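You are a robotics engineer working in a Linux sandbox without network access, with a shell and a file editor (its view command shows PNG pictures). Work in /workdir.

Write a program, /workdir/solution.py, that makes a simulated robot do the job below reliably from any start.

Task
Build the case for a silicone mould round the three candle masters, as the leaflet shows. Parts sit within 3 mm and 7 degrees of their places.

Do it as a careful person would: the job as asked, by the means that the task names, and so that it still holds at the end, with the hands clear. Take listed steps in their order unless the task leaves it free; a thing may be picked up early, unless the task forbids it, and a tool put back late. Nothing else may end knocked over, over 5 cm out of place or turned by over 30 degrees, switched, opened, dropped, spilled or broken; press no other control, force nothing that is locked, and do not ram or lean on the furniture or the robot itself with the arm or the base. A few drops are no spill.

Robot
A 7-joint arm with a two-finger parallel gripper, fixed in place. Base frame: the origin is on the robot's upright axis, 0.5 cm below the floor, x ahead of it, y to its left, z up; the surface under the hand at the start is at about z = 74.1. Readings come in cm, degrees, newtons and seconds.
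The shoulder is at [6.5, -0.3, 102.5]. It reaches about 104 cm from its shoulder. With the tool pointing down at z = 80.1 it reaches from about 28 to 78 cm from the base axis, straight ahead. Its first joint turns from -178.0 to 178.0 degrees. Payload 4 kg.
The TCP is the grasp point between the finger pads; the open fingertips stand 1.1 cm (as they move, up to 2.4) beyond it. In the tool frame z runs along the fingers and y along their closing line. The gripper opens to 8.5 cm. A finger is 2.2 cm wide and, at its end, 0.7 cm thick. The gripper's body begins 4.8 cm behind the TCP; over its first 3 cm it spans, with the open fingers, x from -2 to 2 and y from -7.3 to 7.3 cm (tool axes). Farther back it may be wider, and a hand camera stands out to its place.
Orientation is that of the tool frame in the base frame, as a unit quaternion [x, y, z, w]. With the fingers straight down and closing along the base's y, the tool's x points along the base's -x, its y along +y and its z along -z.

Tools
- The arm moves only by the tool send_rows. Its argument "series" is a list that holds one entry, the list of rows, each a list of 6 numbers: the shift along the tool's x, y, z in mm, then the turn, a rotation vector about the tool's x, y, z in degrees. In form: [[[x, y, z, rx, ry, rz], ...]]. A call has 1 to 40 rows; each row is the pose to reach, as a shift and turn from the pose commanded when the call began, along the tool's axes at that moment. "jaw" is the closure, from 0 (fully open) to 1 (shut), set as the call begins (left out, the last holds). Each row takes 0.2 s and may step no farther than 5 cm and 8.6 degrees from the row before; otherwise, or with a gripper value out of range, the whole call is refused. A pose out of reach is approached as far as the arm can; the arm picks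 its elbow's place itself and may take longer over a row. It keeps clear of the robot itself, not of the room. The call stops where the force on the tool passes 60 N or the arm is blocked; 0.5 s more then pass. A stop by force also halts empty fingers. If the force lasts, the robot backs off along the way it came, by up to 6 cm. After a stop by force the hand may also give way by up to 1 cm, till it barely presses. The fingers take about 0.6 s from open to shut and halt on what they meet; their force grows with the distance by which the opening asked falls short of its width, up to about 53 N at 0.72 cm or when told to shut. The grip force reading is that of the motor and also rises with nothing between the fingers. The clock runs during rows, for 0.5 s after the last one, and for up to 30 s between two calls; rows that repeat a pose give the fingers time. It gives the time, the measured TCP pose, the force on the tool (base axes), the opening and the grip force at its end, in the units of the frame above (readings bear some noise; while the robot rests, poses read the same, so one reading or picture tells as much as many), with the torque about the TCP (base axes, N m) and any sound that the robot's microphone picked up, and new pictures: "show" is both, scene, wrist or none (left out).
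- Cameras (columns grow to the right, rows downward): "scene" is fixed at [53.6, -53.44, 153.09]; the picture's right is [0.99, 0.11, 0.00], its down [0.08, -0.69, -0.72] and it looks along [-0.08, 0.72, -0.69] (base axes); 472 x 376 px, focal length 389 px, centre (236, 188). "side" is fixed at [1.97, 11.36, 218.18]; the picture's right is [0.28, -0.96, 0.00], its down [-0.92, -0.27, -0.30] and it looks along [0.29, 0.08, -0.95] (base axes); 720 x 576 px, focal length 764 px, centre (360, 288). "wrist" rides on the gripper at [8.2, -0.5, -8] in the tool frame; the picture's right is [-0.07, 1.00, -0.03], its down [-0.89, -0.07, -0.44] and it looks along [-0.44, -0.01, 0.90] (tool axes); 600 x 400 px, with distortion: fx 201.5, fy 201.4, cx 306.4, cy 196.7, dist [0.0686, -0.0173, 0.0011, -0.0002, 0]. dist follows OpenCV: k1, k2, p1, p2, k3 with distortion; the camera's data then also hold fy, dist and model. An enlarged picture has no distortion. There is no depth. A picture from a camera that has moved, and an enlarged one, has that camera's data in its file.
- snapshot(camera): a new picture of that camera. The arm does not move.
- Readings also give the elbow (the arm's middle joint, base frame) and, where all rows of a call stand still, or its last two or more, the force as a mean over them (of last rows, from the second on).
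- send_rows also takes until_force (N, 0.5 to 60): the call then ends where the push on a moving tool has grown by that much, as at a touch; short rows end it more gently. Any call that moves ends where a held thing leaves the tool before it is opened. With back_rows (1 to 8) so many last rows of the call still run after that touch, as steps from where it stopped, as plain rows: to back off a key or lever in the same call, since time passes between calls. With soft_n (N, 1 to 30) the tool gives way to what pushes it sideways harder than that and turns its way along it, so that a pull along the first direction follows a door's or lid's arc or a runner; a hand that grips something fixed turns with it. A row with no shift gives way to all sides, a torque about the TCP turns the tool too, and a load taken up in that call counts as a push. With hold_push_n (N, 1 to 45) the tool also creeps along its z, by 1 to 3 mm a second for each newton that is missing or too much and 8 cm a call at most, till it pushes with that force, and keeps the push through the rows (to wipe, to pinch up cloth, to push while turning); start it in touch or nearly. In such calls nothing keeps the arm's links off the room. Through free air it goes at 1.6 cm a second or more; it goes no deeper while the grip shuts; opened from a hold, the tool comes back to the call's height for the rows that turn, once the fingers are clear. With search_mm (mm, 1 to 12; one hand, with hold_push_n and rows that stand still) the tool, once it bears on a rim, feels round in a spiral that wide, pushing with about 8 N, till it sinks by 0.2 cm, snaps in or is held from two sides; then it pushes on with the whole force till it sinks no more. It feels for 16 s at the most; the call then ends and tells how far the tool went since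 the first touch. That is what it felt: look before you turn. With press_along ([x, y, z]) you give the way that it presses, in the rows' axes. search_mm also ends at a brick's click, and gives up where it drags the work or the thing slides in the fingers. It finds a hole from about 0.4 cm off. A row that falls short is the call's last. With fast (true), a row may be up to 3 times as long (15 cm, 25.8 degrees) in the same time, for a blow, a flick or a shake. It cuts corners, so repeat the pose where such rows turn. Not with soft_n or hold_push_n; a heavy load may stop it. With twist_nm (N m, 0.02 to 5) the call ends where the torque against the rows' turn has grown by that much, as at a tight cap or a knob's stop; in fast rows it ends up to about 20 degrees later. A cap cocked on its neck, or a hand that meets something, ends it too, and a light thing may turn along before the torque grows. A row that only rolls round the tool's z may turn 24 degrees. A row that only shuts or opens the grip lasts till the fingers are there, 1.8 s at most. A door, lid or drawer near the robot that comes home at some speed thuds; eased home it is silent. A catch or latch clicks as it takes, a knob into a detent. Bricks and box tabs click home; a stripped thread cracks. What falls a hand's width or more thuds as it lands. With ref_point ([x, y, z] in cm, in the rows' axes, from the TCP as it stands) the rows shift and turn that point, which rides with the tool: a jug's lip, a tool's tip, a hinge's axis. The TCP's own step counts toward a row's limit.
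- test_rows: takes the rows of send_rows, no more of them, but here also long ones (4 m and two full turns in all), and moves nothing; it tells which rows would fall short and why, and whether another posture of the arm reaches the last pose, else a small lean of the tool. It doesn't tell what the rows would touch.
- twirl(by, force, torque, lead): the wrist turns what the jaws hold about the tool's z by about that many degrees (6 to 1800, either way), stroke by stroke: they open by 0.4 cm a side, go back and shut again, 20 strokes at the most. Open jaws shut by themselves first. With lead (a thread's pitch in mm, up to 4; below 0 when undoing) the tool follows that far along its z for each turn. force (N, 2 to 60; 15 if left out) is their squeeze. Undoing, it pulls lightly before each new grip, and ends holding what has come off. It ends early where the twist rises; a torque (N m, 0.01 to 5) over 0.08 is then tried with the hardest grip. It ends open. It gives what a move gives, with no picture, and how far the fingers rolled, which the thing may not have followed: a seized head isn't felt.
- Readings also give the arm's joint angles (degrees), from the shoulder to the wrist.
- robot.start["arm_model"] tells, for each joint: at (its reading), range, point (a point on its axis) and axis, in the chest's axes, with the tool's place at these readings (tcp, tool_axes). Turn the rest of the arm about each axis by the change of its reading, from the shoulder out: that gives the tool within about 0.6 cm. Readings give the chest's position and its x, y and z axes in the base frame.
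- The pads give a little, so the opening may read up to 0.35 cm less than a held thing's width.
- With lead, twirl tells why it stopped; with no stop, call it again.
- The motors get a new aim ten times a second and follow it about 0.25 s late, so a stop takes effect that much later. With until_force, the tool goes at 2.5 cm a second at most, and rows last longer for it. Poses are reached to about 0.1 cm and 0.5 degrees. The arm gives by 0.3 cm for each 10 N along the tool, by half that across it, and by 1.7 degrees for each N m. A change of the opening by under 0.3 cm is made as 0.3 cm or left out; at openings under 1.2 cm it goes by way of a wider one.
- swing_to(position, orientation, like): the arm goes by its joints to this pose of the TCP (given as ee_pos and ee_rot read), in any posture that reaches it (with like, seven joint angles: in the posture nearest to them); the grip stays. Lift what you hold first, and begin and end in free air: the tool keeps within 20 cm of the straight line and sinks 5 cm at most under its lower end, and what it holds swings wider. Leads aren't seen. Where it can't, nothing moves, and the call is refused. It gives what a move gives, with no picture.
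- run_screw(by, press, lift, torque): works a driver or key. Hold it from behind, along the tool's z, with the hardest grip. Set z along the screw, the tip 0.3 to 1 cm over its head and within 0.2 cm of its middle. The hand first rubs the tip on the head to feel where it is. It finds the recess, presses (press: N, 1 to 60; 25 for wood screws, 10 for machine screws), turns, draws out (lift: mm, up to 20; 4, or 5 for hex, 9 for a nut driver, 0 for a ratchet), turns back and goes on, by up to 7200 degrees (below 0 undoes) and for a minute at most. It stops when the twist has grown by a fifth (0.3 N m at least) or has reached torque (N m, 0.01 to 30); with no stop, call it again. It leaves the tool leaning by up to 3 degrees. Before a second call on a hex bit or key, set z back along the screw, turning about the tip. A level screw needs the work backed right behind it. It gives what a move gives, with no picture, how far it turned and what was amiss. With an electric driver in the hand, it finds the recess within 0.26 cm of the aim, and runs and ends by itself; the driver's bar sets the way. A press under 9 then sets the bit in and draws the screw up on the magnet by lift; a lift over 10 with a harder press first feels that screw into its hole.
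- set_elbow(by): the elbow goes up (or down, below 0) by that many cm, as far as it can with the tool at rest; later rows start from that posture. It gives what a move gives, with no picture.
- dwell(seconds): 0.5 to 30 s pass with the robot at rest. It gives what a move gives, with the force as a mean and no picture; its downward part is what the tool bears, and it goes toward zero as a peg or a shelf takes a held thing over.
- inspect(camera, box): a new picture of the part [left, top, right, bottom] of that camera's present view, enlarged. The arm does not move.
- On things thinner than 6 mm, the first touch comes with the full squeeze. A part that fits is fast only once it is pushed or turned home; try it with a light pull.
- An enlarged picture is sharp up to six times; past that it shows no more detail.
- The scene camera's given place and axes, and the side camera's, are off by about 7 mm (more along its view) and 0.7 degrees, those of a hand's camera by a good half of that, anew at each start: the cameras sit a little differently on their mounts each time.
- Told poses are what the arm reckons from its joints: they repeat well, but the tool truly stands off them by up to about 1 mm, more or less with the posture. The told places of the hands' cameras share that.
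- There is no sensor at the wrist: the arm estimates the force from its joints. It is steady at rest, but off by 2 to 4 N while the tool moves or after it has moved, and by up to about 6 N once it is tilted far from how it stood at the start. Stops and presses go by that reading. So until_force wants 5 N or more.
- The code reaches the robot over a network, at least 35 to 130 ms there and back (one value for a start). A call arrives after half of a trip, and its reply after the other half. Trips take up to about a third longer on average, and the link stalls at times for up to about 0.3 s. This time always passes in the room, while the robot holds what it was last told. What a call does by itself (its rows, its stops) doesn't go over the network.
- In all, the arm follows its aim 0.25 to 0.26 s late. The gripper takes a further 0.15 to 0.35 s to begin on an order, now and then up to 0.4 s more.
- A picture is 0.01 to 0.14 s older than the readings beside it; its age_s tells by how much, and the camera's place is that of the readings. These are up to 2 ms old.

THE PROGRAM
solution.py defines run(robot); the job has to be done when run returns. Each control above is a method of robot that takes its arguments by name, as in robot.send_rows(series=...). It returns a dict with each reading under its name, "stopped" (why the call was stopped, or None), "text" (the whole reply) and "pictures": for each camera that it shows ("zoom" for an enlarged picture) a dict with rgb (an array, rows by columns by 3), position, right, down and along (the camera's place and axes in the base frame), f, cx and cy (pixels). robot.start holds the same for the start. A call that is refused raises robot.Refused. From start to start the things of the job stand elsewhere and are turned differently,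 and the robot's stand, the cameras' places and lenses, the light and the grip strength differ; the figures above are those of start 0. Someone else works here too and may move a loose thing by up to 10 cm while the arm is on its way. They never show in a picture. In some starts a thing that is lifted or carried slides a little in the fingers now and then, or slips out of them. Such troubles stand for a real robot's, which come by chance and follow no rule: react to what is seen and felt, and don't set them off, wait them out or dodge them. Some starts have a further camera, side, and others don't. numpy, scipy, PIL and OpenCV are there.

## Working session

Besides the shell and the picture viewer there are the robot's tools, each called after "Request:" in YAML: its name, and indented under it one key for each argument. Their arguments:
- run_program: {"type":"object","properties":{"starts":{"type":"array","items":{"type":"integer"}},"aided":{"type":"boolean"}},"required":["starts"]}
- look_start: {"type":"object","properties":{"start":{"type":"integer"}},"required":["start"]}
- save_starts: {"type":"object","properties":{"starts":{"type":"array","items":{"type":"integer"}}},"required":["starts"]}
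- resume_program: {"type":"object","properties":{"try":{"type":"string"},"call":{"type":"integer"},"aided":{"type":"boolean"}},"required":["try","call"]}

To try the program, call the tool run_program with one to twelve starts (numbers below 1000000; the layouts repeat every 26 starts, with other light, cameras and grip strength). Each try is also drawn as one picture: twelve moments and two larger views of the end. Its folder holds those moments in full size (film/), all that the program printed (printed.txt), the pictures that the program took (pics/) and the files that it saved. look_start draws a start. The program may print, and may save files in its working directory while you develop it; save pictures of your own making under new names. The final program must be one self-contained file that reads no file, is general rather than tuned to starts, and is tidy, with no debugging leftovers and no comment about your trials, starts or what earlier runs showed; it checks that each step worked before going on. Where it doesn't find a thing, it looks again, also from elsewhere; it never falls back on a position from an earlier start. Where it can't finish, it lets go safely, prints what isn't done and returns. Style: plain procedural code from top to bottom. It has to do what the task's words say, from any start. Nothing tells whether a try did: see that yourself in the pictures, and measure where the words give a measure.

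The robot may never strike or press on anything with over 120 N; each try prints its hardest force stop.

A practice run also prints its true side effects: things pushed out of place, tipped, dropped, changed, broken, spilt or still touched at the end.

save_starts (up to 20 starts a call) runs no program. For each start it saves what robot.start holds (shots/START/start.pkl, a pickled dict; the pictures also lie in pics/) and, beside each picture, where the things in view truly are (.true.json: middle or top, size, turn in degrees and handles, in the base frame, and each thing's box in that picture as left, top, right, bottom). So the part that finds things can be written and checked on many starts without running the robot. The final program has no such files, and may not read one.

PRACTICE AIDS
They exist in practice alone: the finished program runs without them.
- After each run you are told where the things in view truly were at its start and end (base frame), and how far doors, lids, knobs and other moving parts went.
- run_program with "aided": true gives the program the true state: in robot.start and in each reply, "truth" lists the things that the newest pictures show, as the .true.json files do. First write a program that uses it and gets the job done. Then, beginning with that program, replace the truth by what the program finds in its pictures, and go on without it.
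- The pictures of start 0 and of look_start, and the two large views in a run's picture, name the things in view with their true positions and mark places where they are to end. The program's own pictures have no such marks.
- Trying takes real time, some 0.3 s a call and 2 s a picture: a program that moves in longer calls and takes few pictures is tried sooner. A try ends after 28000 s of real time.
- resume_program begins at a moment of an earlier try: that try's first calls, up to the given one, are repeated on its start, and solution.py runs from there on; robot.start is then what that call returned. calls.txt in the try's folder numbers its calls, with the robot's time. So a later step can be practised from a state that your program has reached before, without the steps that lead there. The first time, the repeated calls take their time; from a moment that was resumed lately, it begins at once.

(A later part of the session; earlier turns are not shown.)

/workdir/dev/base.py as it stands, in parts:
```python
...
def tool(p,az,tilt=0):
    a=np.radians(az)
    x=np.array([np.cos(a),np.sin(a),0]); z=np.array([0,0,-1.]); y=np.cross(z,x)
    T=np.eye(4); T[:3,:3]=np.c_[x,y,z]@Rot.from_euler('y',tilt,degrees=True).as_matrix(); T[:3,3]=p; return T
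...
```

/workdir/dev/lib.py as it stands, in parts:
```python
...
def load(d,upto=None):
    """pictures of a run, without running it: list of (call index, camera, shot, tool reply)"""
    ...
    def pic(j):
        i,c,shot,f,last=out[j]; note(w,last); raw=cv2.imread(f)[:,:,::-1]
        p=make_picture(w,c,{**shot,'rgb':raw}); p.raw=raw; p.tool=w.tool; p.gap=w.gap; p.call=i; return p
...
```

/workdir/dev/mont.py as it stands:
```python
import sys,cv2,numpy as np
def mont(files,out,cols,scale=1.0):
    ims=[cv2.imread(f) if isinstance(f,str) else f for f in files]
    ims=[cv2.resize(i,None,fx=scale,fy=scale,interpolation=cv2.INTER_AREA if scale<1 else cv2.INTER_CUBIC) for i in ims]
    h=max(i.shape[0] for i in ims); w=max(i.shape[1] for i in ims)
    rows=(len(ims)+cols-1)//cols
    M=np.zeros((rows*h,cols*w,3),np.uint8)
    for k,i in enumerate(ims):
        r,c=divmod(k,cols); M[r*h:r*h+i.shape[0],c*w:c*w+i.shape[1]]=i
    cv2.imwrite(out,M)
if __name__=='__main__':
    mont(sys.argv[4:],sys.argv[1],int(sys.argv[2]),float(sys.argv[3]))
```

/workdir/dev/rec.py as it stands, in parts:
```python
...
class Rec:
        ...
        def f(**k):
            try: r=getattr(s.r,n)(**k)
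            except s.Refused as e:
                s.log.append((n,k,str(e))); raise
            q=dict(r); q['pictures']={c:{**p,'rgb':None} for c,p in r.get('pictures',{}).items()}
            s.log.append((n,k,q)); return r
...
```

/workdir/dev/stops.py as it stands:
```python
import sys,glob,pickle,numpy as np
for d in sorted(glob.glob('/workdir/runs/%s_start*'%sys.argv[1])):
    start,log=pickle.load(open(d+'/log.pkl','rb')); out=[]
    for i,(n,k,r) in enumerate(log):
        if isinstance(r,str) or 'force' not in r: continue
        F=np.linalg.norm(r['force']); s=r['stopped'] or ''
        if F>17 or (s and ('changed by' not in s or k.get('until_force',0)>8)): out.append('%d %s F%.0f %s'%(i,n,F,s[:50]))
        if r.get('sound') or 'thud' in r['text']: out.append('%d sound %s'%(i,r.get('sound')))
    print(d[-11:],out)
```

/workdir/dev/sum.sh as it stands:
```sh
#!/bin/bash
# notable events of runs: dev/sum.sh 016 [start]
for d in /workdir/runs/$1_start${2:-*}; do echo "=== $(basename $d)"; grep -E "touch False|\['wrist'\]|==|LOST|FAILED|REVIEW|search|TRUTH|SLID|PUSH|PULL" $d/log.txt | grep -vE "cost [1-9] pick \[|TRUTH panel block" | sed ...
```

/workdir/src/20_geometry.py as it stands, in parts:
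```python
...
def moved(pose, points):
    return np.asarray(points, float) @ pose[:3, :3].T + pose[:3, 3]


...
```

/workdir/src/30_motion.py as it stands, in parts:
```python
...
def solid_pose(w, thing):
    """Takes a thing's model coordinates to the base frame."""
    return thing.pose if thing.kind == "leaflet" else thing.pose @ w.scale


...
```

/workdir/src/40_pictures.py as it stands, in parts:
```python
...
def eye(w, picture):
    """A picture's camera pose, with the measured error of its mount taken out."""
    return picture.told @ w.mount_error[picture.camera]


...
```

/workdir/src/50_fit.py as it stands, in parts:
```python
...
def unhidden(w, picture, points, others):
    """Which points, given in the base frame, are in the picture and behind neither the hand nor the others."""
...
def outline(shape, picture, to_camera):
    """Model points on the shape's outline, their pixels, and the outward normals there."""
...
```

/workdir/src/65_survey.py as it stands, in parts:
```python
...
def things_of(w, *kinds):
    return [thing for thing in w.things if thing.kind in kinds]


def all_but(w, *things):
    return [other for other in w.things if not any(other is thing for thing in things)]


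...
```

Request:
run_program:
  starts: [222,226,227,228,229,230,231,232,233,217,225,215]
  aided: true

```text
start 222: the program ran to its end; ended at 1104 s after 718 calls; force stops 0; side effects: none; picture: runs/027_start222/film.png
truly, at the start (base frame, cm): mould case plate middle [39.3, 53.6, 76.7], turned -89.0 degrees; corner post middle [35.1, 31.9, 80.0], turned -40.0 degrees; corner post middle [38.6, 27.3, 80.0], turned -34.0 degrees; corner post middle [57.9, 19.3, 80.0], turned -63.0 degrees; corner post middle [59.7, 23.4, 80.0], turned -49.0 degrees; bubble candle master middle [31.0, 80.9, 78.2], turned -38.0 degrees; fluted candle master middle [14.5, 57.6, 78.2], turned 0.0 degrees; stepped candle master middle [3.8, 64.0, 78.2], turned 43.0 degrees; long wall panel middle [23.4, 78.6, 79.5], turned 140.0 degrees; short wall panel middle [20.9, 75.6, 79.5], turned 140.0 degrees; tie bar middle [13.3, 69.3, 76.3], turned -10.0 degrees; long wall panel middle [58.0, 44.2, 79.5], turned 160.0 degrees; short wall panel middle [56.6, 40.5, 79.5], turned 160.0 degrees; tie bar middle [42.5, 29.5, 76.3], turned 38.0 degrees; panel block middle [57.3, 42.3, 76.5], turned -20.0 degrees
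truly, at the end (base frame, cm): mould case plate middle [39.3, 53.6, 76.7], turned -89.0 degrees; corner post middle [43.5, 62.6, 80.9], turned 1.0 degrees; corner post middle [43.7, 44.6, 80.9], turned 91.0 degrees; corner post middle [35.0, 62.5, 80.9], turned -89.0 degrees; corner post middle [35.2, 44.5, 80.9], turned -180.0 degrees; bubble candle master middle [39.3, 59.0, 79.9], turned 1.0 degrees; fluted candle master middle [39.3, 53.5, 80.0], turned 1.0 degrees; stepped candle master middle [39.4, 48.1, 79.9], turned 1.0 degrees; long wall panel middle [35.1, 53.5, 80.6], turned 91.0 degrees; short wall panel middle [39.5, 44.5, 80.6], turned 1.0 degrees; tie bar middle [39.5, 44.5, 85.3], turned -89.0 degrees; long wall panel middle [43.6, 53.6, 80.6], turned -89.0 degrees; short wall panel middle [39.2, 62.5, 80.6], turned -179.0 degrees; tie bar middle [39.3, 62.6, 85.3], turned -89.0 degrees; panel block middle [56.5, 42.0, 76.5], turned -19.0 degrees
The case is built.

start 226: the program ran to its end; ended at 633 s after 376 calls; force stops 0; side effects: none; picture: runs/027_start226/film.png
truly, at the start (base frame, cm): mould case plate middle [42.0, 45.0, 68.4], turned 157.0 degrees; corner post middle [56.2, 35.5, 71.3], turned -48.0 degrees; corner post middle [27.4, 34.6, 71.3], turned -35.0 degrees; corner post middle [50.6, 19.3, 71.3], turned -22.0 degrees; corner post middle [68.4, 24.2, 71.3], turned -42.0 degrees; bubble candle master middle [25.3, 39.7, 69.7], turned 40.0 degrees; fluted candle master middle [61.3, 28.0, 69.7], turned 157.0 degrees; stepped candle master middle [15.1, 66.9, 69.7], turned 61.0 degrees; long wall panel middle [29.5, 75.5, 70.9], turned 137.0 degrees; short wall panel middle [26.6, 72.4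, 70.9], turned 137.0 degrees; tie bar middle [1.3, 59.5, 68.1], turned -146.0 degrees; long wall panel middle [70.9, 39.2, 70.9], turned 144.0 degrees; short wall panel middle [68.4, 35.8, 70.9], turned 144.0 degrees; tie bar middle [41.5, 31.0, 68.1], turned -137.0 degrees; panel block middle [28.0, 73.9, 68.2], turned -43.0 degrees
truly, at the end (base frame, cm): mould case plate middle [42.0, 45.0, 68.4], turned 157.0 degrees; corner post middle [49.1, 37.0, 72.1], turned -23.0 degrees; corner post middle [52.7, 45.4, 72.1], turned -24.0 degrees; corner post middle [34.9, 53.1, 72.1], turned 67.0 degrees; corner post middle [31.3, 44.6, 72.1], turned -23.0 degrees; bubble candle master middle [36.7, 47.3, 71.2], turned 157.0 degrees; fluted candle master middle [42.0, 45.1, 71.3], turned 157.0 degrees; stepped candle master middle [47.4, 42.7, 71.2], turned -23.0 degrees; long wall panel middle [40.2, 40.7, 71.8], turned 157.0 degrees; short wall panel middle [50.9, 41.2, 71.8], turned -113.0 degrees; tie bar middle [50.9, 41.2, 75.9], turned 157.0 degrees; long wall panel middle [43.8, 49.2, 71.8], turned 157.0 degrees; short wall panel middle [33.1, 48.8, 71.8], turned -113.0 degrees; tie bar middle [33.1, 48.8, 75.9], turned -23.0 degrees; panel block middle [28.0, 73.9, 68.2], turned -43.0 degrees
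The case is built.

start 227: the program ran to its end; ended at 629 s after 375 calls; force stops 0; side effects: none; picture: runs/027_start227/film.png
truly, at the start (base frame, cm): mould case plate middle [49.6, 18.8, 76.3], turned 39.0 degrees; corner post middle [40.6, -1.8, 79.3], turned -40.0 degrees; corner post middle [47.5, -3.6, 79.3], turned -107.0 degrees; corner post middle [45.4, -9.6, 79.3], turned -77.0 degrees; corner post middle [44.3, -16.3, 79.3], turned -116.0 degrees; bubble candle master middle [39.2, 36.1, 77.6], turned 107.0 degrees; fluted candle master middle [56.2, 51.2, 77.7], turned 38.0 degrees; stepped candle master middle [30.3, 71.3, 77.6], turned -70.0 degrees; long wall panel middle [47.2, 49.2, 78.9], turned 117.0 degrees; short wall panel middle [43.2, 47.2, 78.9], turned 117.0 degrees; tie bar middle [31.2, 40.7, 75.9], turned 104.0 degrees; long wall panel middle [63.8, -5.4, 78.9], turned 132.0 degrees; short wall panel middle [60.5, -8.4, 78.9], turned 132.0 degrees; tie bar middle [50.8, -23.9, 75.9], turned -25.0 degrees; panel block middle [62.2, -6.9, 76.1], turned -48.0 degrees
truly, at the end (base frame, cm): mould case plate middle [49.6, 18.8, 76.3], turned 39.0 degrees; corner post middle [44.8, 8.7, 80.1], turned 39.0 degrees; corner post middle [54.4, 29.0, 80.1], turned -51.0 degrees; corner post middle [60.5, 21.5, 80.1], turned -51.0 degrees; corner post middle [38.7, 16.2, 80.1], turned -51.0 degrees; bubble candle master middle [54.4, 22.7, 79.2], turned 39.0 degrees; fluted candle master middle [49.6, 18.8, 79.3], turned 40.0 degrees; stepped candle master middle [44.9, 15.0, 79.2], turned -141.0 degrees; long wall panel middle [46.6, 22.5, 79.9], turned 39.0 degrees; short wall panel middle [41.8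, 12.4, 79.9], turned -51.0 degrees; tie bar middle [57.5, 25.2, 84.1], turned 39.0 degrees; long wall panel middle [52.6, 15.1, 79.9], turned -141.0 degrees; short wall panel middle [57.5, 25.2, 79.9], turned 130.0 degrees; tie bar middle [41.8, 12.4, 84.1], turned 39.0 degrees; panel block middle [62.2, -6.9, 76.1], turned -48.0 degrees
The case is built.

start 228: the program ran to its end; ended at 577 s after 360 calls; force stops 0; side effects: none; picture: runs/027_start228/film.png
truly, at the start (base frame, cm): mould case plate middle [47.8, 37.2, 66.5], turned 132.0 degrees; corner post middle [59.2, 15.4, 69.1], turned -88.0 degrees; corner post middle [47.1, 14.2, 69.1], turned -47.0 degrees; corner post middle [62.1, 11.6, 69.1], turned -49.0 degrees; corner post middle [58.7, 8.5, 69.1], turned -46.0 degrees; bubble candle master middle [57.3, 59.3, 67.7], turned -11.0 degrees; fluted candle master middle [30.0, 57.3, 67.7], turned 37.0 degrees; stepped candle master middle [30.8, 48.2, 67.7], turned 180.0 degrees; long wall panel middle [39.9, 68.8, 68.7], turned 141.0 degrees; short wall panel middle [37.0, 65.4, 68.7], turned 141.0 degrees; tie bar middle [22.6, 65.4, 66.2], turned -95.0 degrees; long wall panel middle [72.0, 17.4, 68.7], turned 125.0 degrees; short wall panel middle [68.3, 14.8, 68.7], turned 125.0 degrees; tie bar middle [58.2, 3.8, 66.2], turned 117.0 degrees
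truly, at the end (base frame, cm): mould case plate middle [47.8, 37.2, 66.5], turned 132.0 degrees; corner post middle [37.4, 41.6, 69.7], turned -49.0 degrees; corner post middle [58.3, 32.7, 69.7], turned -48.0 degrees; corner post middle [51.0, 26.3, 69.7], turned 42.0 degrees; corner post middle [44.7, 48.0, 69.7], turned -48.0 degrees; bubble candle master middle [43.8, 41.7, 69.0], turned -48.0 degrees; fluted candle master middle [47.8, 37.1, 69.0], turned 131.0 degrees; stepped candle master middle [51.9, 32.5, 69.0], turned 41.0 degrees; long wall panel middle [44.2, 33.9, 69.5], turned -48.0 degrees; short wall panel middle [54.6, 29.5, 69.5], turned 42.0 degrees; tie bar middle [54.6, 29.5, 73.1], turned -48.0 degrees; long wall panel middle [51.5, 40.3, 69.5], turned -48.0 degrees; short wall panel middle [41.0, 44.8, 69.5], turned -139.0 degrees; tie bar middle [41.1, 44.8, 73.1], turned 132.0 degrees
The case is built.

start 229: the program ran to its end; ended at 705 s after 408 calls; force stops 0; side effects: none; picture: runs/027_start229/film.png
truly, at the start (base frame, cm): mould case plate middle [44.9, 33.1, 78.0], turned 107.0 degrees; corner post middle [43.3, 14.3, 81.2], turned -53.0 degrees; corner post middle [51.2, 7.4, 81.2], turned -35.0 degrees; corner post middle [45.4, 7.8, 81.2], turned -70.0 degrees; corner post middle [59.6, 7.3, 81.2], turned -15.0 degrees; bubble candle master middle [19.2, 80.3, 79.4], turned 55.0 degrees; fluted candle master middle [40.1, 59.6, 79.5], turned 24.0 degrees; stepped candle master middle [5.8, 63.8, 79.4], turned 22.0 degrees; long wall panel middle [30.2, 57.2, 80.7], turned 119.0 degrees; short wall panel middle [26.6, 55.2, 80.7], turned 119.0 degrees; tie bar middle [15.9, 50.9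, 77.6], turned -140.0 degrees; long wall panel middle [63.7, 16.0, 80.7], turned 153.0 degrees; short wall panel middle [61.8, 12.3, 80.7], turned 153.0 degrees; tie bar middle [70.3, 30.5, 77.6], turned 21.0 degrees; panel block middle [62.7, 14.2, 77.8], turned -27.0 degrees
truly, at the end (base frame, cm): mould case plate middle [44.9, 33.1, 78.0], turned 107.0 degrees; corner post middle [51.9, 25.5, 82.0], turned 17.0 degrees; corner post middle [43.5, 22.9, 82.0], turned 17.0 degrees; corner post middle [46.5, 43.3, 82.0], turned -73.0 degrees; corner post middle [38.0, 40.7, 82.0], turned -73.0 degrees; bubble candle master middle [43.3, 38.4, 81.1], turned 17.0 degrees; fluted candle master middle [45.0, 33.1, 81.1], turned 107.0 degrees; stepped candle master middle [46.6, 27.8, 81.1], turned 107.0 degrees; long wall panel middle [40.8, 31.7, 81.7], turned 107.0 degrees; short wall panel middle [42.3, 42.0, 81.7], turned 17.0 degrees; tie bar middle [15.9, 50.9, 77.6], turned -140.0 degrees; long wall panel middle [49.2, 34.4, 81.7], turned -73.0 degrees; short wall panel middle [61.9, 12.4, 80.7], turned 153.0 degrees; tie bar middle [70.3, 30.5, 77.6], turned 21.0 degrees; panel block middle [62.8, 14.3, 77.8], turned -27.0 degrees
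Not in place: short panel, tie bar, tie bar

start 230: the program ran to its end; ended at 558 s after 351 calls; force stops 0; side effects: none; picture: runs/027_start230/film.png
truly, at the start (base frame, cm): mould case plate middle [46.8, 20.4, 85.9], turned -136.0 degrees; corner post middle [52.4, 7.1, 89.4], turned -27.0 degrees; corner post middle [20.6, 43.2, 89.4], turned -57.0 degrees; corner post middle [57.1, -0.5, 89.4], turned -82.0 degrees; corner post middle [40.1, 32.7, 89.4], turned -87.0 degrees; bubble candle master middle [44.3, 56.9, 87.5], turned 118.0 degrees; fluted candle master middle [69.8, -6.5, 87.5], turned -133.0 degrees; stepped candle master middle [58.6, 5.8, 87.5], turned 164.0 degrees; long wall panel middle [30.7, 56.8, 88.9], turned 128.0 degrees; short wall panel middle [27.0, 53.8, 88.9], turned 128.0 degrees; tie bar middle [14.9, 54.0, 85.5], turned 10.0 degrees; long wall panel middle [73.5, 8.0, 88.9], turned 140.0 degrees; short wall panel middle [70.4, 4.4, 88.9], turned 140.0 degrees; tie bar middle [88.2, 18.4, 85.5], turned 58.0 degrees
truly, at the end (base frame, cm): mould case plate middle [46.8, 20.4, 85.9], turned -136.0 degrees; corner post middle [58.1, 24.3, 90.3], turned 44.0 degrees; corner post middle [42.6, 9.2, 90.3], turned -46.0 degrees; corner post middle [51.0, 31.7, 90.3], turned -46.0 degrees; corner post middle [35.4, 16.6, 90.3], turned -46.0 degrees; bubble candle master middle [51.4, 25.0, 89.3], turned 134.0 degrees; fluted candle master middle [46.8, 20.4, 89.4], turned -46.0 degrees; stepped candle master middle [42.1, 15.9, 89.3], turned -136.0 degrees; long wall panel middle [50.4, 16.8, 90.0], turned 44.0 degrees; short wall panel middle [54.6, 28.0, 90.0], turned -46.0 degrees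; tie bar middle [54.6, 28.0, 95.0], turned -136.0 degrees; long wall panel middle [43.2, 24.2, 90.0], turned -136.0 degrees; short wall panel middle [39.1, 12.9, 90.0], turned 134.0 degrees; tie bar middle [39.0, 12.9, 95.0], turned 44.0 degrees
The case is built.

start 231: the program ran to its end; ended at 666 s after 387 calls; force stops 0; side effects: none; picture: runs/027_start231/film.png
truly, at the start (base frame, cm): mould case plate middle [49.7, 4.3, 75.9], turned 134.0 degrees; corner post middle [47.0, -13.0, 78.8], turned -81.0 degrees; corner post middle [56.9, -20.0, 78.8], turned -64.0 degrees; corner post middle [46.5, -22.7, 78.8], turned -48.0 degrees; corner post middle [54.6, -31.8, 78.8], turned -50.0 degrees; bubble candle master middle [44.1, 60.3, 77.2], turned 27.0 degrees; fluted candle master middle [32.0, 47.9, 77.2], turned -49.0 degrees; stepped candle master middle [45.0, 31.4, 77.2], turned -48.0 degrees; long wall panel middle [66.7, 38.0, 78.4], turned 64.0 degrees; short wall panel middle [62.2, 40.1, 78.4], turned 64.0 degrees; tie bar middle [46.6, 45.0, 75.5], turned -76.0 degrees; long wall panel middle [71.2, -20.2, 78.4], turned 84.0 degrees; short wall panel middle [66.3, -19.7, 78.4], turned 84.0 degrees; tie bar middle [88.3, -24.7, 75.5], turned 178.0 degrees; panel block middle [64.5, 39.0, 75.7], turned -116.0 degrees
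truly, at the end (base frame, cm): mould case plate middle [49.7, 4.3, 75.9], turned 134.0 degrees; corner post middle [61.4, -0.2, 79.5], turned -46.0 degrees; corner post middle [53.6, -7.6, 79.5], turned -46.0 degrees; corner post middle [45.8, 16.2, 79.5], turned 43.0 degrees; corner post middle [38.1, 8.8, 79.5], turned 43.0 degrees; bubble candle master middle [45.1, 9.2, 78.7], turned 44.0 degrees; fluted candle master middle [49.7, 4.3, 78.7], turned -136.0 degrees; stepped candle master middle [54.4, -0.6, 78.7], turned -136.0 degrees; long wall panel middle [45.8, 0.6, 79.3], turned -46.0 degrees; short wall panel middle [57.5, -3.9, 79.3], turned 44.0 degrees; tie bar middle [42.0, 12.5, 83.4], turned -46.0 degrees; long wall panel middle [53.5, 8.0, 79.3], turned 134.0 degrees; short wall panel middle [42.0, 12.5, 79.3], turned -136.0 degrees; tie bar middle [57.5, -3.9, 83.4], turned -46.0 degrees; panel block middle [64.4, 39.1, 75.7], turned -116.0 degrees
The case is built.

start 232: the program ran to its end; ended at 573 s after 361 calls; force stops 0; side effects: none; picture: runs/027_start232/film.png
truly, at the start (base frame, cm): mould case plate middle [49.9, 34.7, 67.2], turned 133.0 degrees; corner post middle [44.7, 9.0, 69.8], turned -49.0 degrees; corner post middle [53.8, 14.7, 69.8], turned -46.0 degrees; corner post middle [56.3, 9.8, 69.8], turned -79.0 degrees; corner post middle [63.9, -3.4, 69.8], turned -67.0 degrees; bubble candle master middle [30.5, 29.0, 68.4], turned 25.0 degrees; fluted candle master middle [43.5, 22.3, 68.4], turned 135.0 degrees; stepped candle master middle [22.9, 39.3, 68.4], turned 167.0 degrees; long wall panel middle [30.3, 55.3, 69.4], turned 132.0 degrees; short wall panel middle [27.0,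 52.4, 69.4], turned 132.0 degrees; tie bar middle [30.4, 77.0, 66.8], turned -151.0 degrees; long wall panel middle [75.2, 20.0, 69.4], turned 112.0 degrees; short wall panel middle [71.2, 18.4, 69.4], turned 112.0 degrees; tie bar middle [69.7, -9.0, 66.8], turned -60.0 degrees; panel block middle [73.2, 19.2, 67.0], turned -68.0 degrees
truly, at the end (base frame, cm): mould case plate middle [49.9, 34.7, 67.2], turned 133.0 degrees; corner post middle [60.1, 30.6, 70.5], turned -47.0 degrees; corner post middle [46.7, 45.2, 70.5], turned 43.0 degrees; corner post middle [53.2, 24.2, 70.5], turned -47.0 degrees; corner post middle [39.8, 38.8, 70.5], turned -48.0 degrees; bubble candle master middle [46.0, 39.0, 69.7], turned 42.0 degrees; fluted candle master middle [50.0, 34.7, 69.8], turned 43.0 degrees; stepped candle master middle [53.9, 30.3, 69.7], turned 43.0 degrees; long wall panel middle [53.5, 37.9, 70.3], turned 133.0 degrees; short wall panel middle [43.3, 42.0, 70.3], turned 43.0 degrees; tie bar middle [56.7, 27.4, 74.0], turned 133.0 degrees; long wall panel middle [46.6, 31.5, 70.3], turned -47.0 degrees; short wall panel middle [56.7, 27.4, 70.3], turned 43.0 degrees; tie bar middle [43.3, 42.0, 74.0], turned -47.0 degrees; panel block middle [28.6, 53.8, 67.0], turned -48.0 degrees; leaflet middle [59.5, 58.3, 78.5], turned -41.0 degrees
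The case is built.

start 233: the program ran to its end; ended at 1390 s after 979 calls; force stops 0; side effects: none; picture: runs/027_start233/film.png
truly, at the start (base frame, cm): mould case plate middle [61.7, 10.3, 77.1], turned -112.0 degrees; corner post middle [50.4, -9.7, 80.1], turned -90.0 degrees; corner post middle [48.4, -15.4, 80.1], turned -115.0 degrees; corner post middle [55.9, -22.7, 80.1], turned -35.0 degrees; corner post middle [61.3, -33.0, 80.1], turned -78.0 degrees; bubble candle master middle [61.3, 31.3, 78.5], turned -117.0 degrees; fluted candle master middle [49.7, 57.6, 78.5], turned -82.0 degrees; stepped candle master middle [41.6, 40.8, 78.5], turned 134.0 degrees; long wall panel middle [53.6, 38.1, 79.7], turned 100.0 degrees; short wall panel middle [49.3, 37.3, 79.7], turned 100.0 degrees; tie bar middle [42.6, 26.9, 76.7], turned 148.0 degrees; long wall panel middle [69.3, -19.4, 79.7], turned 88.0 degrees; short wall panel middle [64.9, -19.3, 79.7], turned 88.0 degrees; tie bar middle [81.3, -36.4, 76.7], turned 176.0 degrees; panel block middle [67.1, -19.3, 76.9], turned -92.0 degrees
truly, at the end (base frame, cm): mould case plate middle [61.8, 10.2, 77.1], turned -112.0 degrees; corner post middle [73.8, 16.3, 77.8], turned 68.0 degrees; corner post middle [49.8, -13.8, 80.1], turned -63.0 degrees; corner post middle [53.6, 2.8, 80.9], turned -22.0 degrees; corner post middle [61.2, 21.3, 80.9], turned -113.0 degrees; bubble candle master middle [64.0, 15.7, 80.0], turned -112.0 degrees; fluted candle master middle [61.8, 10.2, 80.1], turned -22.0 degrees; stepped candle master middle [59.5, 4.7, 80.0], turned 158.0 degrees; long wall panel middle [69.7, 5.8, 77.0], turned 68.0 degrees; short wall panel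 middle [65.6, 19.4, 80.7], turned -22.0 degrees; tie bar middle [65.6, 19.5, 84.8], turned 67.0 degrees; long wall panel middle [57.4, 12.1, 80.7], turned -112.0 degrees; short wall panel middle [57.9, 1.0, 80.7], turned 157.0 degrees; tie bar middle [58.0, 1.2, 84.8], turned -110.0 degrees; panel block middle [67.0, -19.3, 76.9], turned -92.0 degrees
Not in place: corner post, corner post, long panel

start 217: the program ran to its end; ended at 681 s after 429 calls; force stops 0; side effects: none; picture: runs/027_start217/film.png
truly, at the start (base frame, cm): mould case plate middle [50.3, 35.4, 75.3], turned 7.0 degrees; corner post middle [53.6, 17.0, 78.2], turned -52.0 degrees; corner post middle [50.0, 10.7, 78.2], turned -60.0 degrees; corner post middle [60.3, 7.0, 78.2], turned -103.0 degrees; corner post middle [71.2, -1.4, 78.2], turned -55.0 degrees; bubble candle master middle [25.6, 46.1, 76.6], turned 28.0 degrees; fluted candle master middle [60.4, 64.1, 76.6], turned 171.0 degrees; stepped candle master middle [20.1, 56.3, 76.6], turned -80.0 degrees; long wall panel middle [34.0, 57.0, 77.8], turned 106.0 degrees; short wall panel middle [29.7, 55.8, 77.8], turned 106.0 degrees; tie bar middle [25.6, 73.4, 74.9], turned 54.0 degrees; long wall panel middle [67.9, 16.0, 77.8], turned 131.0 degrees; short wall panel middle [64.5, 13.0, 77.8], turned 131.0 degrees; tie bar middle [73.7, -12.4, 74.9], turned 16.0 degrees; panel block middle [31.8, 56.4, 75.1], turned -74.0 degrees
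truly, at the end (base frame, cm): mould case plate middle [50.3, 35.4, 75.3], turned 7.0 degrees; corner post middle [39.5, 39.0, 78.9], turned 7.0 degrees; corner post middle [59.9, 41.6, 78.9], turned -83.0 degrees; corner post middle [61.1, 31.9, 78.9], turned -82.0 degrees; corner post middle [40.7, 29.3, 78.9], turned 7.0 degrees; bubble candle master middle [44.2, 34.7, 78.1], turned 8.0 degrees; fluted candle master middle [50.3, 35.4, 78.1], turned -173.0 degrees; stepped candle master middle [56.3, 36.2, 78.1], turned -173.0 degrees; long wall panel middle [49.7, 40.3, 78.7], turned 7.0 degrees; short wall panel middle [40.1, 34.1, 78.7], turned 97.0 degrees; tie bar middle [60.4, 36.7, 82.7], turned 7.0 degrees; long wall panel middle [50.9, 30.6, 78.7], turned -173.0 degrees; short wall panel middle [60.5, 36.7, 78.7], turned -83.0 degrees; tie bar middle [40.1, 34.1, 82.7], turned -173.0 degrees; panel block middle [31.7, 56.3, 75.1], turned -74.0 degrees
The case is built.

start 225: the program ran to its end; ended at 591 s after 351 calls; force stops 0; side effects: none; picture: runs/027_start225/film.png
truly, at the start (base frame, cm): mould case plate middle [43.2, 44.4, 80.4], turned -160.0 degrees; corner post middle [35.6, 20.2, 83.8], turned -64.0 degrees; corner post middle [51.3, 19.1, 83.8], turned -6.0 degrees; corner post middle [17.9, 49.2, 83.8], turned -6.0 degrees; corner post middle [14.4, 56.1, 83.8], turned -70.0 degrees; bubble candle master middle [48.4, 9.8, 81.9], turned 59.0 degrees; fluted candle master middle [55.2, 9.2, 82.0], turned 168.0 degrees; stepped candle master middle [-2.0, 74.2, 81.9], turned 50.0 degrees; long wall panel middle [30.8, 66.4, 83.3], turned 148.0 degrees; short wall panel middle [28.5, 62.7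, 83.3], turned 148.0 degrees; tie bar middle [4.4, 62.1, 80.0], turned -142.0 degrees; long wall panel middle [57.7, 28.6, 83.3], turned 135.0 degrees; short wall panel middle [54.6, 25.4, 83.3], turned 135.0 degrees; tie bar middle [72.8, 9.8, 80.0], turned 41.0 degrees
truly, at the end (base frame, cm): mould case plate middle [43.2, 44.5, 80.4], turned -160.0 degrees; corner post middle [51.0, 52.3, 84.7], turned -70.0 degrees; corner post middle [32.1, 45.5, 84.7], turned 109.0 degrees; corner post middle [54.3, 43.4, 84.7], turned -70.0 degrees; corner post middle [35.4, 36.6, 84.7], turned -70.0 degrees; bubble candle master middle [37.5, 42.4, 83.7], turned 110.0 degrees; fluted candle master middle [43.2, 44.5, 83.7], turned -160.0 degrees; stepped candle master middle [48.8, 46.5, 83.7], turned -70.0 degrees; long wall panel middle [44.8, 40.0, 84.4], turned 20.0 degrees; short wall panel middle [52.7, 47.8, 84.4], turned 110.0 degrees; tie bar middle [52.6, 47.9, 89.1], turned -160.0 degrees; long wall panel middle [41.6, 48.9, 84.4], turned -160.0 degrees; short wall panel middle [33.8, 41.0, 84.4], turned 110.0 degrees; tie bar middle [33.8, 41.1, 89.1], turned -160.0 degrees
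The case is built.

start 215: the program ran to its end; ended at 608 s after 366 calls; force stops 0; side effects: none; picture: runs/027_start215/film.png
truly, at the start (base frame, cm): mould case plate middle [50.7, 42.1, 73.5], turned -122.0 degrees; corner post middle [60.6, 27.0, 76.6], turned -55.0 degrees; corner post middle [47.5, 25.1, 76.6], turned -78.0 degrees; corner post middle [49.8, 17.2, 76.6], turned -8.0 degrees; corner post middle [57.8, 14.5, 76.6], turned -83.0 degrees; bubble candle master middle [51.0, 75.8, 74.9], turned -61.0 degrees; fluted candle master middle [41.9, 52.9, 74.9], turned 52.0 degrees; stepped candle master middle [24.4, 49.3, 74.9], turned 163.0 degrees; long wall panel middle [32.9, 65.1, 76.1], turned 130.0 degrees; short wall panel middle [29.9, 62.6, 76.1], turned 130.0 degrees; tie bar middle [20.8, 60.0, 73.1], turned -124.0 degrees; long wall panel middle [76.5, 26.7, 76.1], turned 113.0 degrees; short wall panel middle [73.0, 25.1, 76.1], turned 113.0 degrees; tie bar middle [67.4, 4.9, 73.1], turned -34.0 degrees; panel block middle [74.8, 25.9, 73.3], turned -67.0 degrees
truly, at the end (base frame, cm): mould case plate middle [50.7, 42.1, 73.5], turned -122.0 degrees; corner post middle [51.8, 51.7, 77.4], turned -122.0 degrees; corner post middle [58.9, 47.3, 77.4], turned -121.0 degrees; corner post middle [49.7, 32.4, 77.4], turned 58.0 degrees; corner post middle [42.6, 36.8, 77.4], turned -32.0 degrees; bubble candle master middle [53.5, 46.5, 76.5], turned -32.0 degrees; fluted candle master middle [50.8, 42.1, 76.5], turned -32.0 degrees; stepped candle master middle [48.0, 37.6, 76.5], turned 148.0 degrees; long wall panel middle [54.3, 39.9, 77.1], turned 58.0 degrees; short wall panel middle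 [55.3, 49.5, 77.1], turned -32.0 degrees; tie bar middle [46.1, 34.7, 81.4], turned 58.0 degrees; long wall panel middle [47.2, 44.3, 77.1], turned -122.0 degrees; short wall panel middle [46.2, 34.7, 77.1], turned 148.0 degrees; tie bar middle [55.3, 49.5, 81.4], turned -122.0 degrees; panel block middle [75.2, 26.1, 73.3], turned -66.0 degrees
The case is built.
```

```bash
cd /workdir; dev/sum.sh 027 '*' 16 | grep -v SLID; python3 dev/stops.py 027 | grep -oE "[0-9]+_start[0-9]+|[0-9]+ [a-z_]+ F[0-9]{2,}" | tr '\n' ' '
```

```text
=== 027_start215
[241] == long 388.8 cost 10 pick [ 0. -6.] put [0. 0.] x0.0 w0.4 r75 -> seat
[355] REVIEW [50.78 42.06 72.31]
=== 027_start217
[80] LOST SLIP 0.52
[83] REVIEW [43.41 35.3 85.44]
[92] search bubble 0.83 (([42.02, 37.87, 78.1 ]), ([-0., -0., 1.]))
[116] == fluted 203.2 cost 13 pick [25. 0.] put [25. -0.] x-0.5 w3.9 r84 -> seat
[327] PUSH [ 0.03 -0.05 0.28]
[360] GRASP FAILED None 4.11 -0.0
[363] REVIEW [ 73.75 -12.36 74.21]
[372] search tie 0.89 (([78.71, -8.15, 74.93]), ([0., 0., 1.]))
[373] TRUTH tie bar [78.7, -8.2, 74.9] 16.0 0 z0 0.0
[418] REVIEW [50.23 35.38 74.17]
=== 027_start222
[57] == bubble 100.3 cost 13 pick [25. 0.] put [25. 0.] x-1.1 w3.7 r85 -> seat
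[175] GRASP FAILED row 7: SLIP 0.0 8.86
[178] REVIEW [59.75 23.36 84.17]
[187] search post 0.9 (([59.83, 23.27, 79.97]), ([0., 0., 1.]))
[232] PUSH [0.02 0.06 0.21]
[263] == long 449.6 cost 10 pick [40. 2.] put [40. 0.] x-3.0 w0.4 r81 -> seat
[302] == short 519.2 cost 18 pick held put [11. 0.] x-0.4 w0.4 r71 -> SLOT[0. 0. 1.]
[322] PUSH [-0. 0.06 0.21]
[343] == short 571.3 cost 18 pick held put [10. 0.] x-0.6 w0.4 r71 -> SLOT[0. 0. 1.]
=== 027_start225
[340] REVIEW [43.12 44.38 79.04]
=== 027_start226
[171] GRASP FAILED None 2.67 0.01
[174] REVIEW [56.03 35.04 67.25]
[184] TRUTH corner post [56.2, 35.1, 71.3] -49.0 0 z0 0.0
[260] == long 431.2 cost 7 pick held put [40. -0.] x-3.2 w0.4 r79 -> seat
[365] REVIEW [42.05 44.97 67.25]
=== 027_start227
[106] GRASP FAILED None 6.25 0.01
[110] REVIEW [30.3 71.34 75.08]
[119] search stepped 0.85 (([31.64, 61.61, 77.64]), ([0., 0., 1.]))
[120] TRUTH stepped [31.6, 61.6, 77.6] -69.0 0 z0 0.0
[364] REVIEW [49.59 18.83 75.06]
=== 027_start228
[238] == long 377.2 cost 10 pick [17. 4.] put [17. 0.] x-2.7 w0.4 r77 -> seat
[349] REVIEW [47.8 37.11 65.52]
=== 027_start229
[229] REVIEW [57.5 14.55 77.39]
[238] search long 0.69 False
[239] REVIEW [57.48 14.62 77.39]
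[248] search long 0.69 False
[249] REVIEW [50.93 37.71 77.39]
[258] search block 0.84 (([28.35, 56.2 , 77.82]), ([0., 0., 1.]))
[258] search long 0.8 (([63.79, 16.11, 80.61]), ([ 0.01, -0.02, 1. ]))
[284] REVIEW [24.15 59.46 77.46]
[294] search long 0.92 (([30.16, 57.25, 80.66]), ([0. , 0.01, 1. ]))
[342] REVIEW [27.79 61.56 77.4 ]
[352] search short 0.69 False
[353] REVIEW [27.77 61.53 77.4 ]
[363] search short 0.69 False
[364] REVIEW [ 5.14 69.53 77.4 ]
=== 027_start230
[98] == stepped 161.8 cost 13 pick [0. 0.] put [0. 0.] x0.0 w2.0 r53 -> seat
[340] REVIEW [46.83 20.5 84.59]
=== 027_start231
[317] GRASP FAILED None 4.28 -0.01
[320] REVIEW [46.62 44.97 74.63]
[329] search tie 0.88 (([46.61, 52. , 75.36]), ([0., 0., 1.]))
[330] TRUTH tie bar [46.7, 52.0, 75.5] -76.0 0 z0 0.0
[352] == tie 589.6 cost 18 pick [40. -0.] put [40. 0.] x-0.9 w2.3 r86 -> seat
[376] REVIEW [49.75 4.29 74.65]
=== 027_start232
[351] REVIEW [49.97 34.67 66.13]
=== 027_start233
[158] LOST SLIP 0.0
[161] REVIEW [52.42 -8.51 87.82]
[170] search post 0.88 (([45.29, -9.9 , 76.9 ]), ([ 0.01, 1. , -0.01]))
[171] TRUTH corner post [45.3, -9.9, 76.9] -84.0 90 z0 -0.0
[171] == post 280.0 cost 28 pick [38. 1.] put [-52. 0.] x1.9 w2.0 r44 -> seat
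[281] PUSH [ 0.03 -0. -0.23]
[330] PUSH [0.35 0.11 0.81]
[335] == short 538.2 cost 15 pick held put [-12. 0.] x0.6 w0.4 r63 -> SLOT[0. 0. 1.]
27_start215 27_start217 27_start222 27_start225 27_start226 27_start227 27_start228 27_start229 27_start230 27_start231 27_start232 27_start233 634 send_rows F20 
```

```bash
cd /workdir; cat > dev/lg.sh <<'EOF'
#!/bin/bash
# dev/lg.sh RUNDIR a b : log lines between call indices
awk -F'[][]' -v a=$2 -v b=$3 '$2+0>=a && $2+0<=b' /workdir/runs/$1/log.txt | sed -E 's/; the commanded pose.*//; s/stopped in row [0-9]+: the f[a-z ]*/STOP /; s/array//g; s/  */ /g; s/\[ /[/g; s/ \]/]/g; s/\b0\././g' | cut -c1-125
EOF
chmod +x dev/lg.sh; dev/lg.sh 027_start233 240 420 | grep -vE "base|still"
```

```text
[244] hold [-.01 -.01 -.03] [.1 -. .11] [90 56] [99 62]
[246] down STOP [.06 .06 .14] [.1, -.7, .4] 2.0
[251] confirm post [. -.1 .05 -.5 -.25 1.82] [162 123] [184 151]
[251] == long 418.8 cost 3 pick [. .] put [. .] x0.0 w0.4 r61 -> seat
[254] confirm long [-.9 .05 -.23 .49 -.05 .] [137 161] [159 166]
[261] hold [.03 .01 .01] [-.6 .42 -.06] [114 169] [137 185]
[266] hold SLID [1.34 .02 -.31] [1.12 -11.29 -.31] [134 126] [148 126]
[270] hold SLID [-.34 .03 -.78] [-.38 1.19 .17] [126 138] [149 153]
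[274] hold SLID [-.36 .01 -.77] [-.07 1.35 .34] [137 157] [151 180]
[278] hold [-.07 -.01 .] [-.36 .06 -.03] [136 161] [149 193]
[280] down STOP [.08 -.06 .33] [.3, -.5, .0] .39
[281] PUSH [.03 -. -.23]
[286] confirm long [-. -.1 -.02 .08 .04 -.53] [173 137] [177 139]
[286] == long 460.2 cost 3 pick [. .] put [. .] x0.0 w0.4 r66 -> seat
[289] confirm long [-.1 .03 .14 -.38 .07 .05] [161 115] [163 115]
[296] hold [-.04 .03 .01] [.26 -.21 .08] [124 145] [136 145]
[301] hold [.01 .04 .02] [-.53 -.02 .01] [117 142] [136 146]
[303] down STOP [. -.02 .06] [.5, .3, 2.2] .39
[308] confirm long [-. -.09 .09 .09 -.01 -.21] [174 131] [180 131]
[308] == short 501.7 cost 4 pick [. .] put [. .] x0.0 w0.4 r58 -> seat
[311] confirm short [-.78 .04 -.26 -.22 -.02 .25] [114 128] [128 128]
[318] hold SLID [-.32 .03 .06] [-.57 2.53 -.82] [92 120] [106 143]
[323] hold SLID [.08 .01 .28] [.85 -2.81 .88] [94 180] [105 180]
[327] hold [-.01 -.01 -.] [.01 .01 .12] [99 180] [105 180]
[329] down STOP [.04 -.03 6.76] [.3, .9, 1.7] .39
[330] PUSH [.35 .11 .81]
[334] hold SLID [.81 -.01 .39] [-.01 -11.37 .25] [94 180] [104 180]
[335] == short 538.2 cost 15 pick held put [-12. .] x0.6 w0.4 r63 -> SLOT[. . 1.]
[340] hold SLID [-.23 .06 -.35] [-.69 2.65 -1.24] [104 127] [109 143]
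[344] hold [-.01 -.01 .01] [-.1 -. -.12] [95 117] [109 143]
[346] down STOP [.08 -.01 .95] [-.5, -2.1, 2.1] .39
[347] PUSH [-.16 -.22 .32]
[352] confirm short [.04 -.11 -.09 .68 .04 .] [79 78] [130 130]
[352] == short 569.9 cost 4 pick [-. -1.] put [. .] x0.0 w0.4 r58 -> seat
[355] confirm short [.1 .01 .02 .68 -.01 .45] [92 88] [132 130]
[362] hold SLID [.49 .1 .76] [.03 -9.89 -.94] [74 126] [104 139]
[362] == short 584.4 cost 15 pick held put [-10. -.] x0.5 w0.4 r58 -> SLOT[. . 1.]
[367] hold [.01 -.04 .03] [-.03 -.14 .49] [103 125] [104 141]
[369] down STOP [.04 -.01 1.2] [.7, .2, 2.7] .39
[373] hold [. -.03 .] [-.24 -.09 .06] [99 125] [104 140]
[375] down STOP [-.01 .08 1.21] [.9, -.3, 1.1] .39
[379] hold [-.01 .03 -.03] [.07 -.07 -.12] [102 125] [104 142]
[381] down STOP [-.02 -.08 1.19] [.7, -.4, 1.7] .39
[385] hold [.01 -.05 .03] [-.18 -.11 .34] [96 131] [103 141]
[387] down STOP [.13 -.11 1.21] [-.1, -.1, .8] .39
[391] hold [.02 -.03 .03] [-.03 -.08 .37] [100 137] [103 140]
[393] down STOP [-.12 -.01 1.21] [.5, -1.1, 1.4] .39
[394] == short 619.5 cost 15 pick held put [-10. -.] x0.6 w0.4 r58 -> SLOT[. . 1.]
[399] hold [-. .03 -.02] [-.05 -.22 -.31] [97 129] [103 139]
[401] down STOP [.09 .01 1.22] [-.5, -1.0, .6] .39
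[405] hold [.02 -.01 -.] [.02 -.15 .08] [101 138] [103 141]
[407] down STOP [-.07 .04 1.19] [-.3, -.4, 1.0] .39
[411] hold [.01 .02 -.02] [-.01 -.17 -.26] [100 128] [104 140]
[413] down STOP [.03 -.02 1.18] [1.3, -1.1, .4] .39
[417] hold [.03 -.02 .02] [.06 -.06 .28] [99 138] [104 141]
[419] down STOP [.05 -.04 1.2] [.3, -1.2, .5] .39
```

```bash
cd /workdir && dev/lg.sh 027_start229 224 238; dev/lg.sh 027_start229 258 258;  dev/lg.sh 027_start229 338 352 | head -8; echo; dev/lg.sh 027_start222 285 345 | grep -vE "base|still"
```

```text
[226] confirm post [.01 .01 .04 .03 -.13 -.34] [125 110] [146 110]
[226] == long 381.2 cost 3 pick [. .] put [. .] x0.0 w0.4 r53 -> seat
[229] confirm long [-. .03 -.23 .49 -.13 .53] [61 52] [120 104]
[229] REVIEW [57.5 14.55 77.39]
[238] still plate [-.03 -.01 .05 .34 .47 -.05] [89 53 98 78 107] [96 53 99 78 107]
[238] confirm block [.04 -.02 . . . -.06] [69 97 16 121 91] [94 111 56 122 93]
[238] confirm block [-.01 .02 -. -. -. .08] [28 49 36 92 54] [80 89 106 141 85]
[238] still fluted [.04 -.02 .05 .09 .13 -.14] [7 0 5 0 13] [7 0 5 0 13]
[238] still stepped [.12 -. -.02 .18 .22 .36] [103 28 18 49 122] [108 28 20 55 123]
[238] confirm post [-.05 .03 .03 -.1 -.02 1.03] [176 86 83 190 123] [176 89 101 205 124]
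[238] confirm post [-.01 -. .02 -.17 .01 -1.02] [80 13 110 79 116] [80 13 127 172 122]
[238] still tie [.04 .05 .06 -1.32 .73 -.09] [154 154 131 152 134] [156 156 136 156 134]
[238] confirm long [-.03 -. .02 -.36 . -.07] [154 140 59 135 149] [154 146 59 135 149]
[238] confirm short [-.03 .03 -.01 .1 .01 .05] [131 127 84 83 106] [132 132 84 92 132]
[238] confirm long [. -.02 .01 -.17 -.01 -.16] [72 64 86 71 52] [129 103 149 129 129]
[238] confirm short [.05 -.03 .03 .07 .02 .13] [99 93 62 98 93] [99 99 99 122 93]
[238] search long .69 False
[258] confirm plate [-.02 . . . . .01] [238 134 256 262 222] [239 134 256 263 223]
[258] still block [-.05 -.02 -.02 -.05 .1 .19] [6 0 0 28 24] [6 0 0 29 24]
[258] confirm block [.1 .01 -. . -. .18] [7 0 2 33 26] [27 0 23 58 56]
[258] search block .84 (([28.35, 56.2 , 77.82]), ([., ., 1.]))
[258] confirm bubble [.03 . .07 -.03 -.09 .19] [102 139 107 117 99] [108 143 113 138 102]
[258] confirm fluted [.02 -.04 .13 -.06 .07 -.44] [157 28 133 142 160] [162 28 147 158 173]
[258] confirm stepped [.07 -.04 .01 .03 -.07 .41] [86 0 144 123 129] [100 0 152 127 129]
[258] confirm post [-.02 .02 .04 -.1 .05 -.73] [125 0 159 120 122] [138 0 191 125 124]
[258] confirm post [-.01 .01 -. -.13 .15 -1.63] [121 0 236 181 120] [123 0 280 211 122]
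[258] confirm post [.07 .06 -.04 .22 .07 -3.43] [108 104 140 244 126] [111 120 140 288 127]
[258] confirm post [-.03 -.02 .01 -.04 .07 -2.4] [103 147 112 196 111] [123 177 124 228 114]
[258] confirm tie [-.11 .01 .06 -.05 -.03 .21] [33 28 0 55 146] [42 29 0 56 146]
[258] still short [. . . . . .] [0 0 0 0 0] [0 0 0 0 0]
[258] still long [-.04 -.01 .02 -.3 .19 .14] [62 0 0 24 40] [62 0 0 24 40]
[258] still short [-.04 -.02 . -.23 -.25 .2] [49 0 11 0 78] [50 0 11 0 78]
[258] search long .8 (([63.79, 16.11, 80.61]), ([.01, -.02, 1.]))
[339] confirm short [-. . .05 -.03 -.14 -.01] [79 54] [80 54]
[339] == short 577.0 cost 3 pick [. -.] put [. -.] x0.0 w0.4 r65 -> seat
[342] confirm short [-.03 -.06 . -1.03 -. -.14] [128 18] [132 130]
[342] REVIEW [27.79 61.56 77.4]
[352] confirm block [. .06 -. -. -. -.24] [138 93 125 101 131] [148 98 132 130 135]
[352] still post [.05 -.03 -.04 -. -.03 -.13] [0 0 0 54 59] [0 0 0 54 85]
[352] still post [. . -. -.11 .09 .] [0 0 0 36 0] [0 0 0 36 0]
[352] confirm tie [-.01 .02 .03 .06 .02 .1] [139 55 89 138 134] [156 58 156 139 145]

[286] confirm long [-. -.08 -.02 .02 .08 .04] [157 89] [180 89]
[286] == short 488.3 cost 6 pick [10. .] put [10. .] x-.2 w0.4 r65 -> seat
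[289] confirm short [.1 .08 -.2 .14 .08 .06] [127 126] [128 128]
[296] hold [.01 .01 -.01] [.11 .2 .09] [104 92] [104 132]
[301] hold SLID [.13 .03 .45] [.07 .32 .04] [82 135] [105 148]
[302] == short 519.2 cost 18 pick held put [11. .] x-.4 w0.4 r71 -> SLOT[. . 1.]
[307] hold SLID [.07 -.04 -.61] [-.33 -1.24 .09] [96 132] [107 132]
[311] hold SLID [.12 .07 -.59] [.92 -1.76 .16] [105 127] [107 135]
[315] hold SLID [-.19 -.04 .56] [-.72 2.52 -.2] [104 125] [106 125]
[319] hold [-. .01 -.03] [.02 .03 -.15] [97 135] [106 135]
[321] down STOP [-.02 . .22] [1.4, -1.4, 1.6] .34
[322] PUSH [-. .06 .21]
[327] confirm short [-.23 -.09 -.28 .16 -.03 -.1] [128 126] [128 128]
[327] == short 549.3 cost 6 pick [10. -.] put [10. .] x-.2 w0.4 r65 -> seat
[330] confirm short [-.03 -. -.17 .07 .06 .02] [126 119] [126 126]
[337] hold [.03 -.04 .01] [. .02 .17] [103 77] [104 132]
[342] hold SLID [.23 .07 .8] [.17 .43 -.03] [89 134] [106 148]
[343] == short 571.3 cost 18 pick held put [10. .] x-.6 w0.4 r71 -> SLOT[. . 1.]
```

```bash
cd /workdir && cat > dev/t14.py <<'EOF'
# overlays of the believed held part (before the measurement) on the measure_grip pictures: t14.py RUN n n ...
from lib import *
def state(d,n,cache={}):
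    if d not in cache: cache.clear(); cache[d]=load(d),pickle.load(open('runs/%s/holds.pkl'%d,'rb')),pickle.load(open('runs/%s/w.pkl'%d,'rb'))
    (w,pic,out,log),H,_=cache[d]; import copy
    i,st,err=copy.deepcopy([h for h in H if h[0]+2==n][0]); w.things,w.held,w.grip=st; w.plate=things_of(w,'plate')[0]
    P=[pic(j) for j in range(len(out)) if out[j][0] in(i,i+1)]; w.tool=P[0].tool; P[1].tool=w.tool
    return w,P,err
if __name__=='__main__':
    ims=[]
    for n in map(int,sys.argv[2:]):
        w,P,err=state(sys.argv[1],n); P[1].told=err@P[1].told; w.held.pose=w.tool@w.grip.pose
        for p in P:
            im=np.ascontiguousarray(p.raw[:,:,::-1]); pts,sp,nr=outline(w.shapes[w.held.kind],p,inv(eye(w,p))@solid_pose(w,w.held)); k=unhidden(w,p,moved(solid_pose(w,w.held),pts),all_but(w,w.held))
            for q in sp[k]: cv2.circle(im,tuple(np.round(q).astype(int).tolist()),1,(0,255,0),-1)
            ims.append(cv2.resize(im,(int(im.shape[1]*300/im.shape[0]),300),interpolation=cv2.INTER_AREA))
    mont([np.hstack(ims[i:i+2]) for i in range(0,len(ims),2)],'pics/m1.png',2)
EOF
python3 dev/t14.py 027_start233 266 318 327 334 340 373
```

```text
(no output)
```

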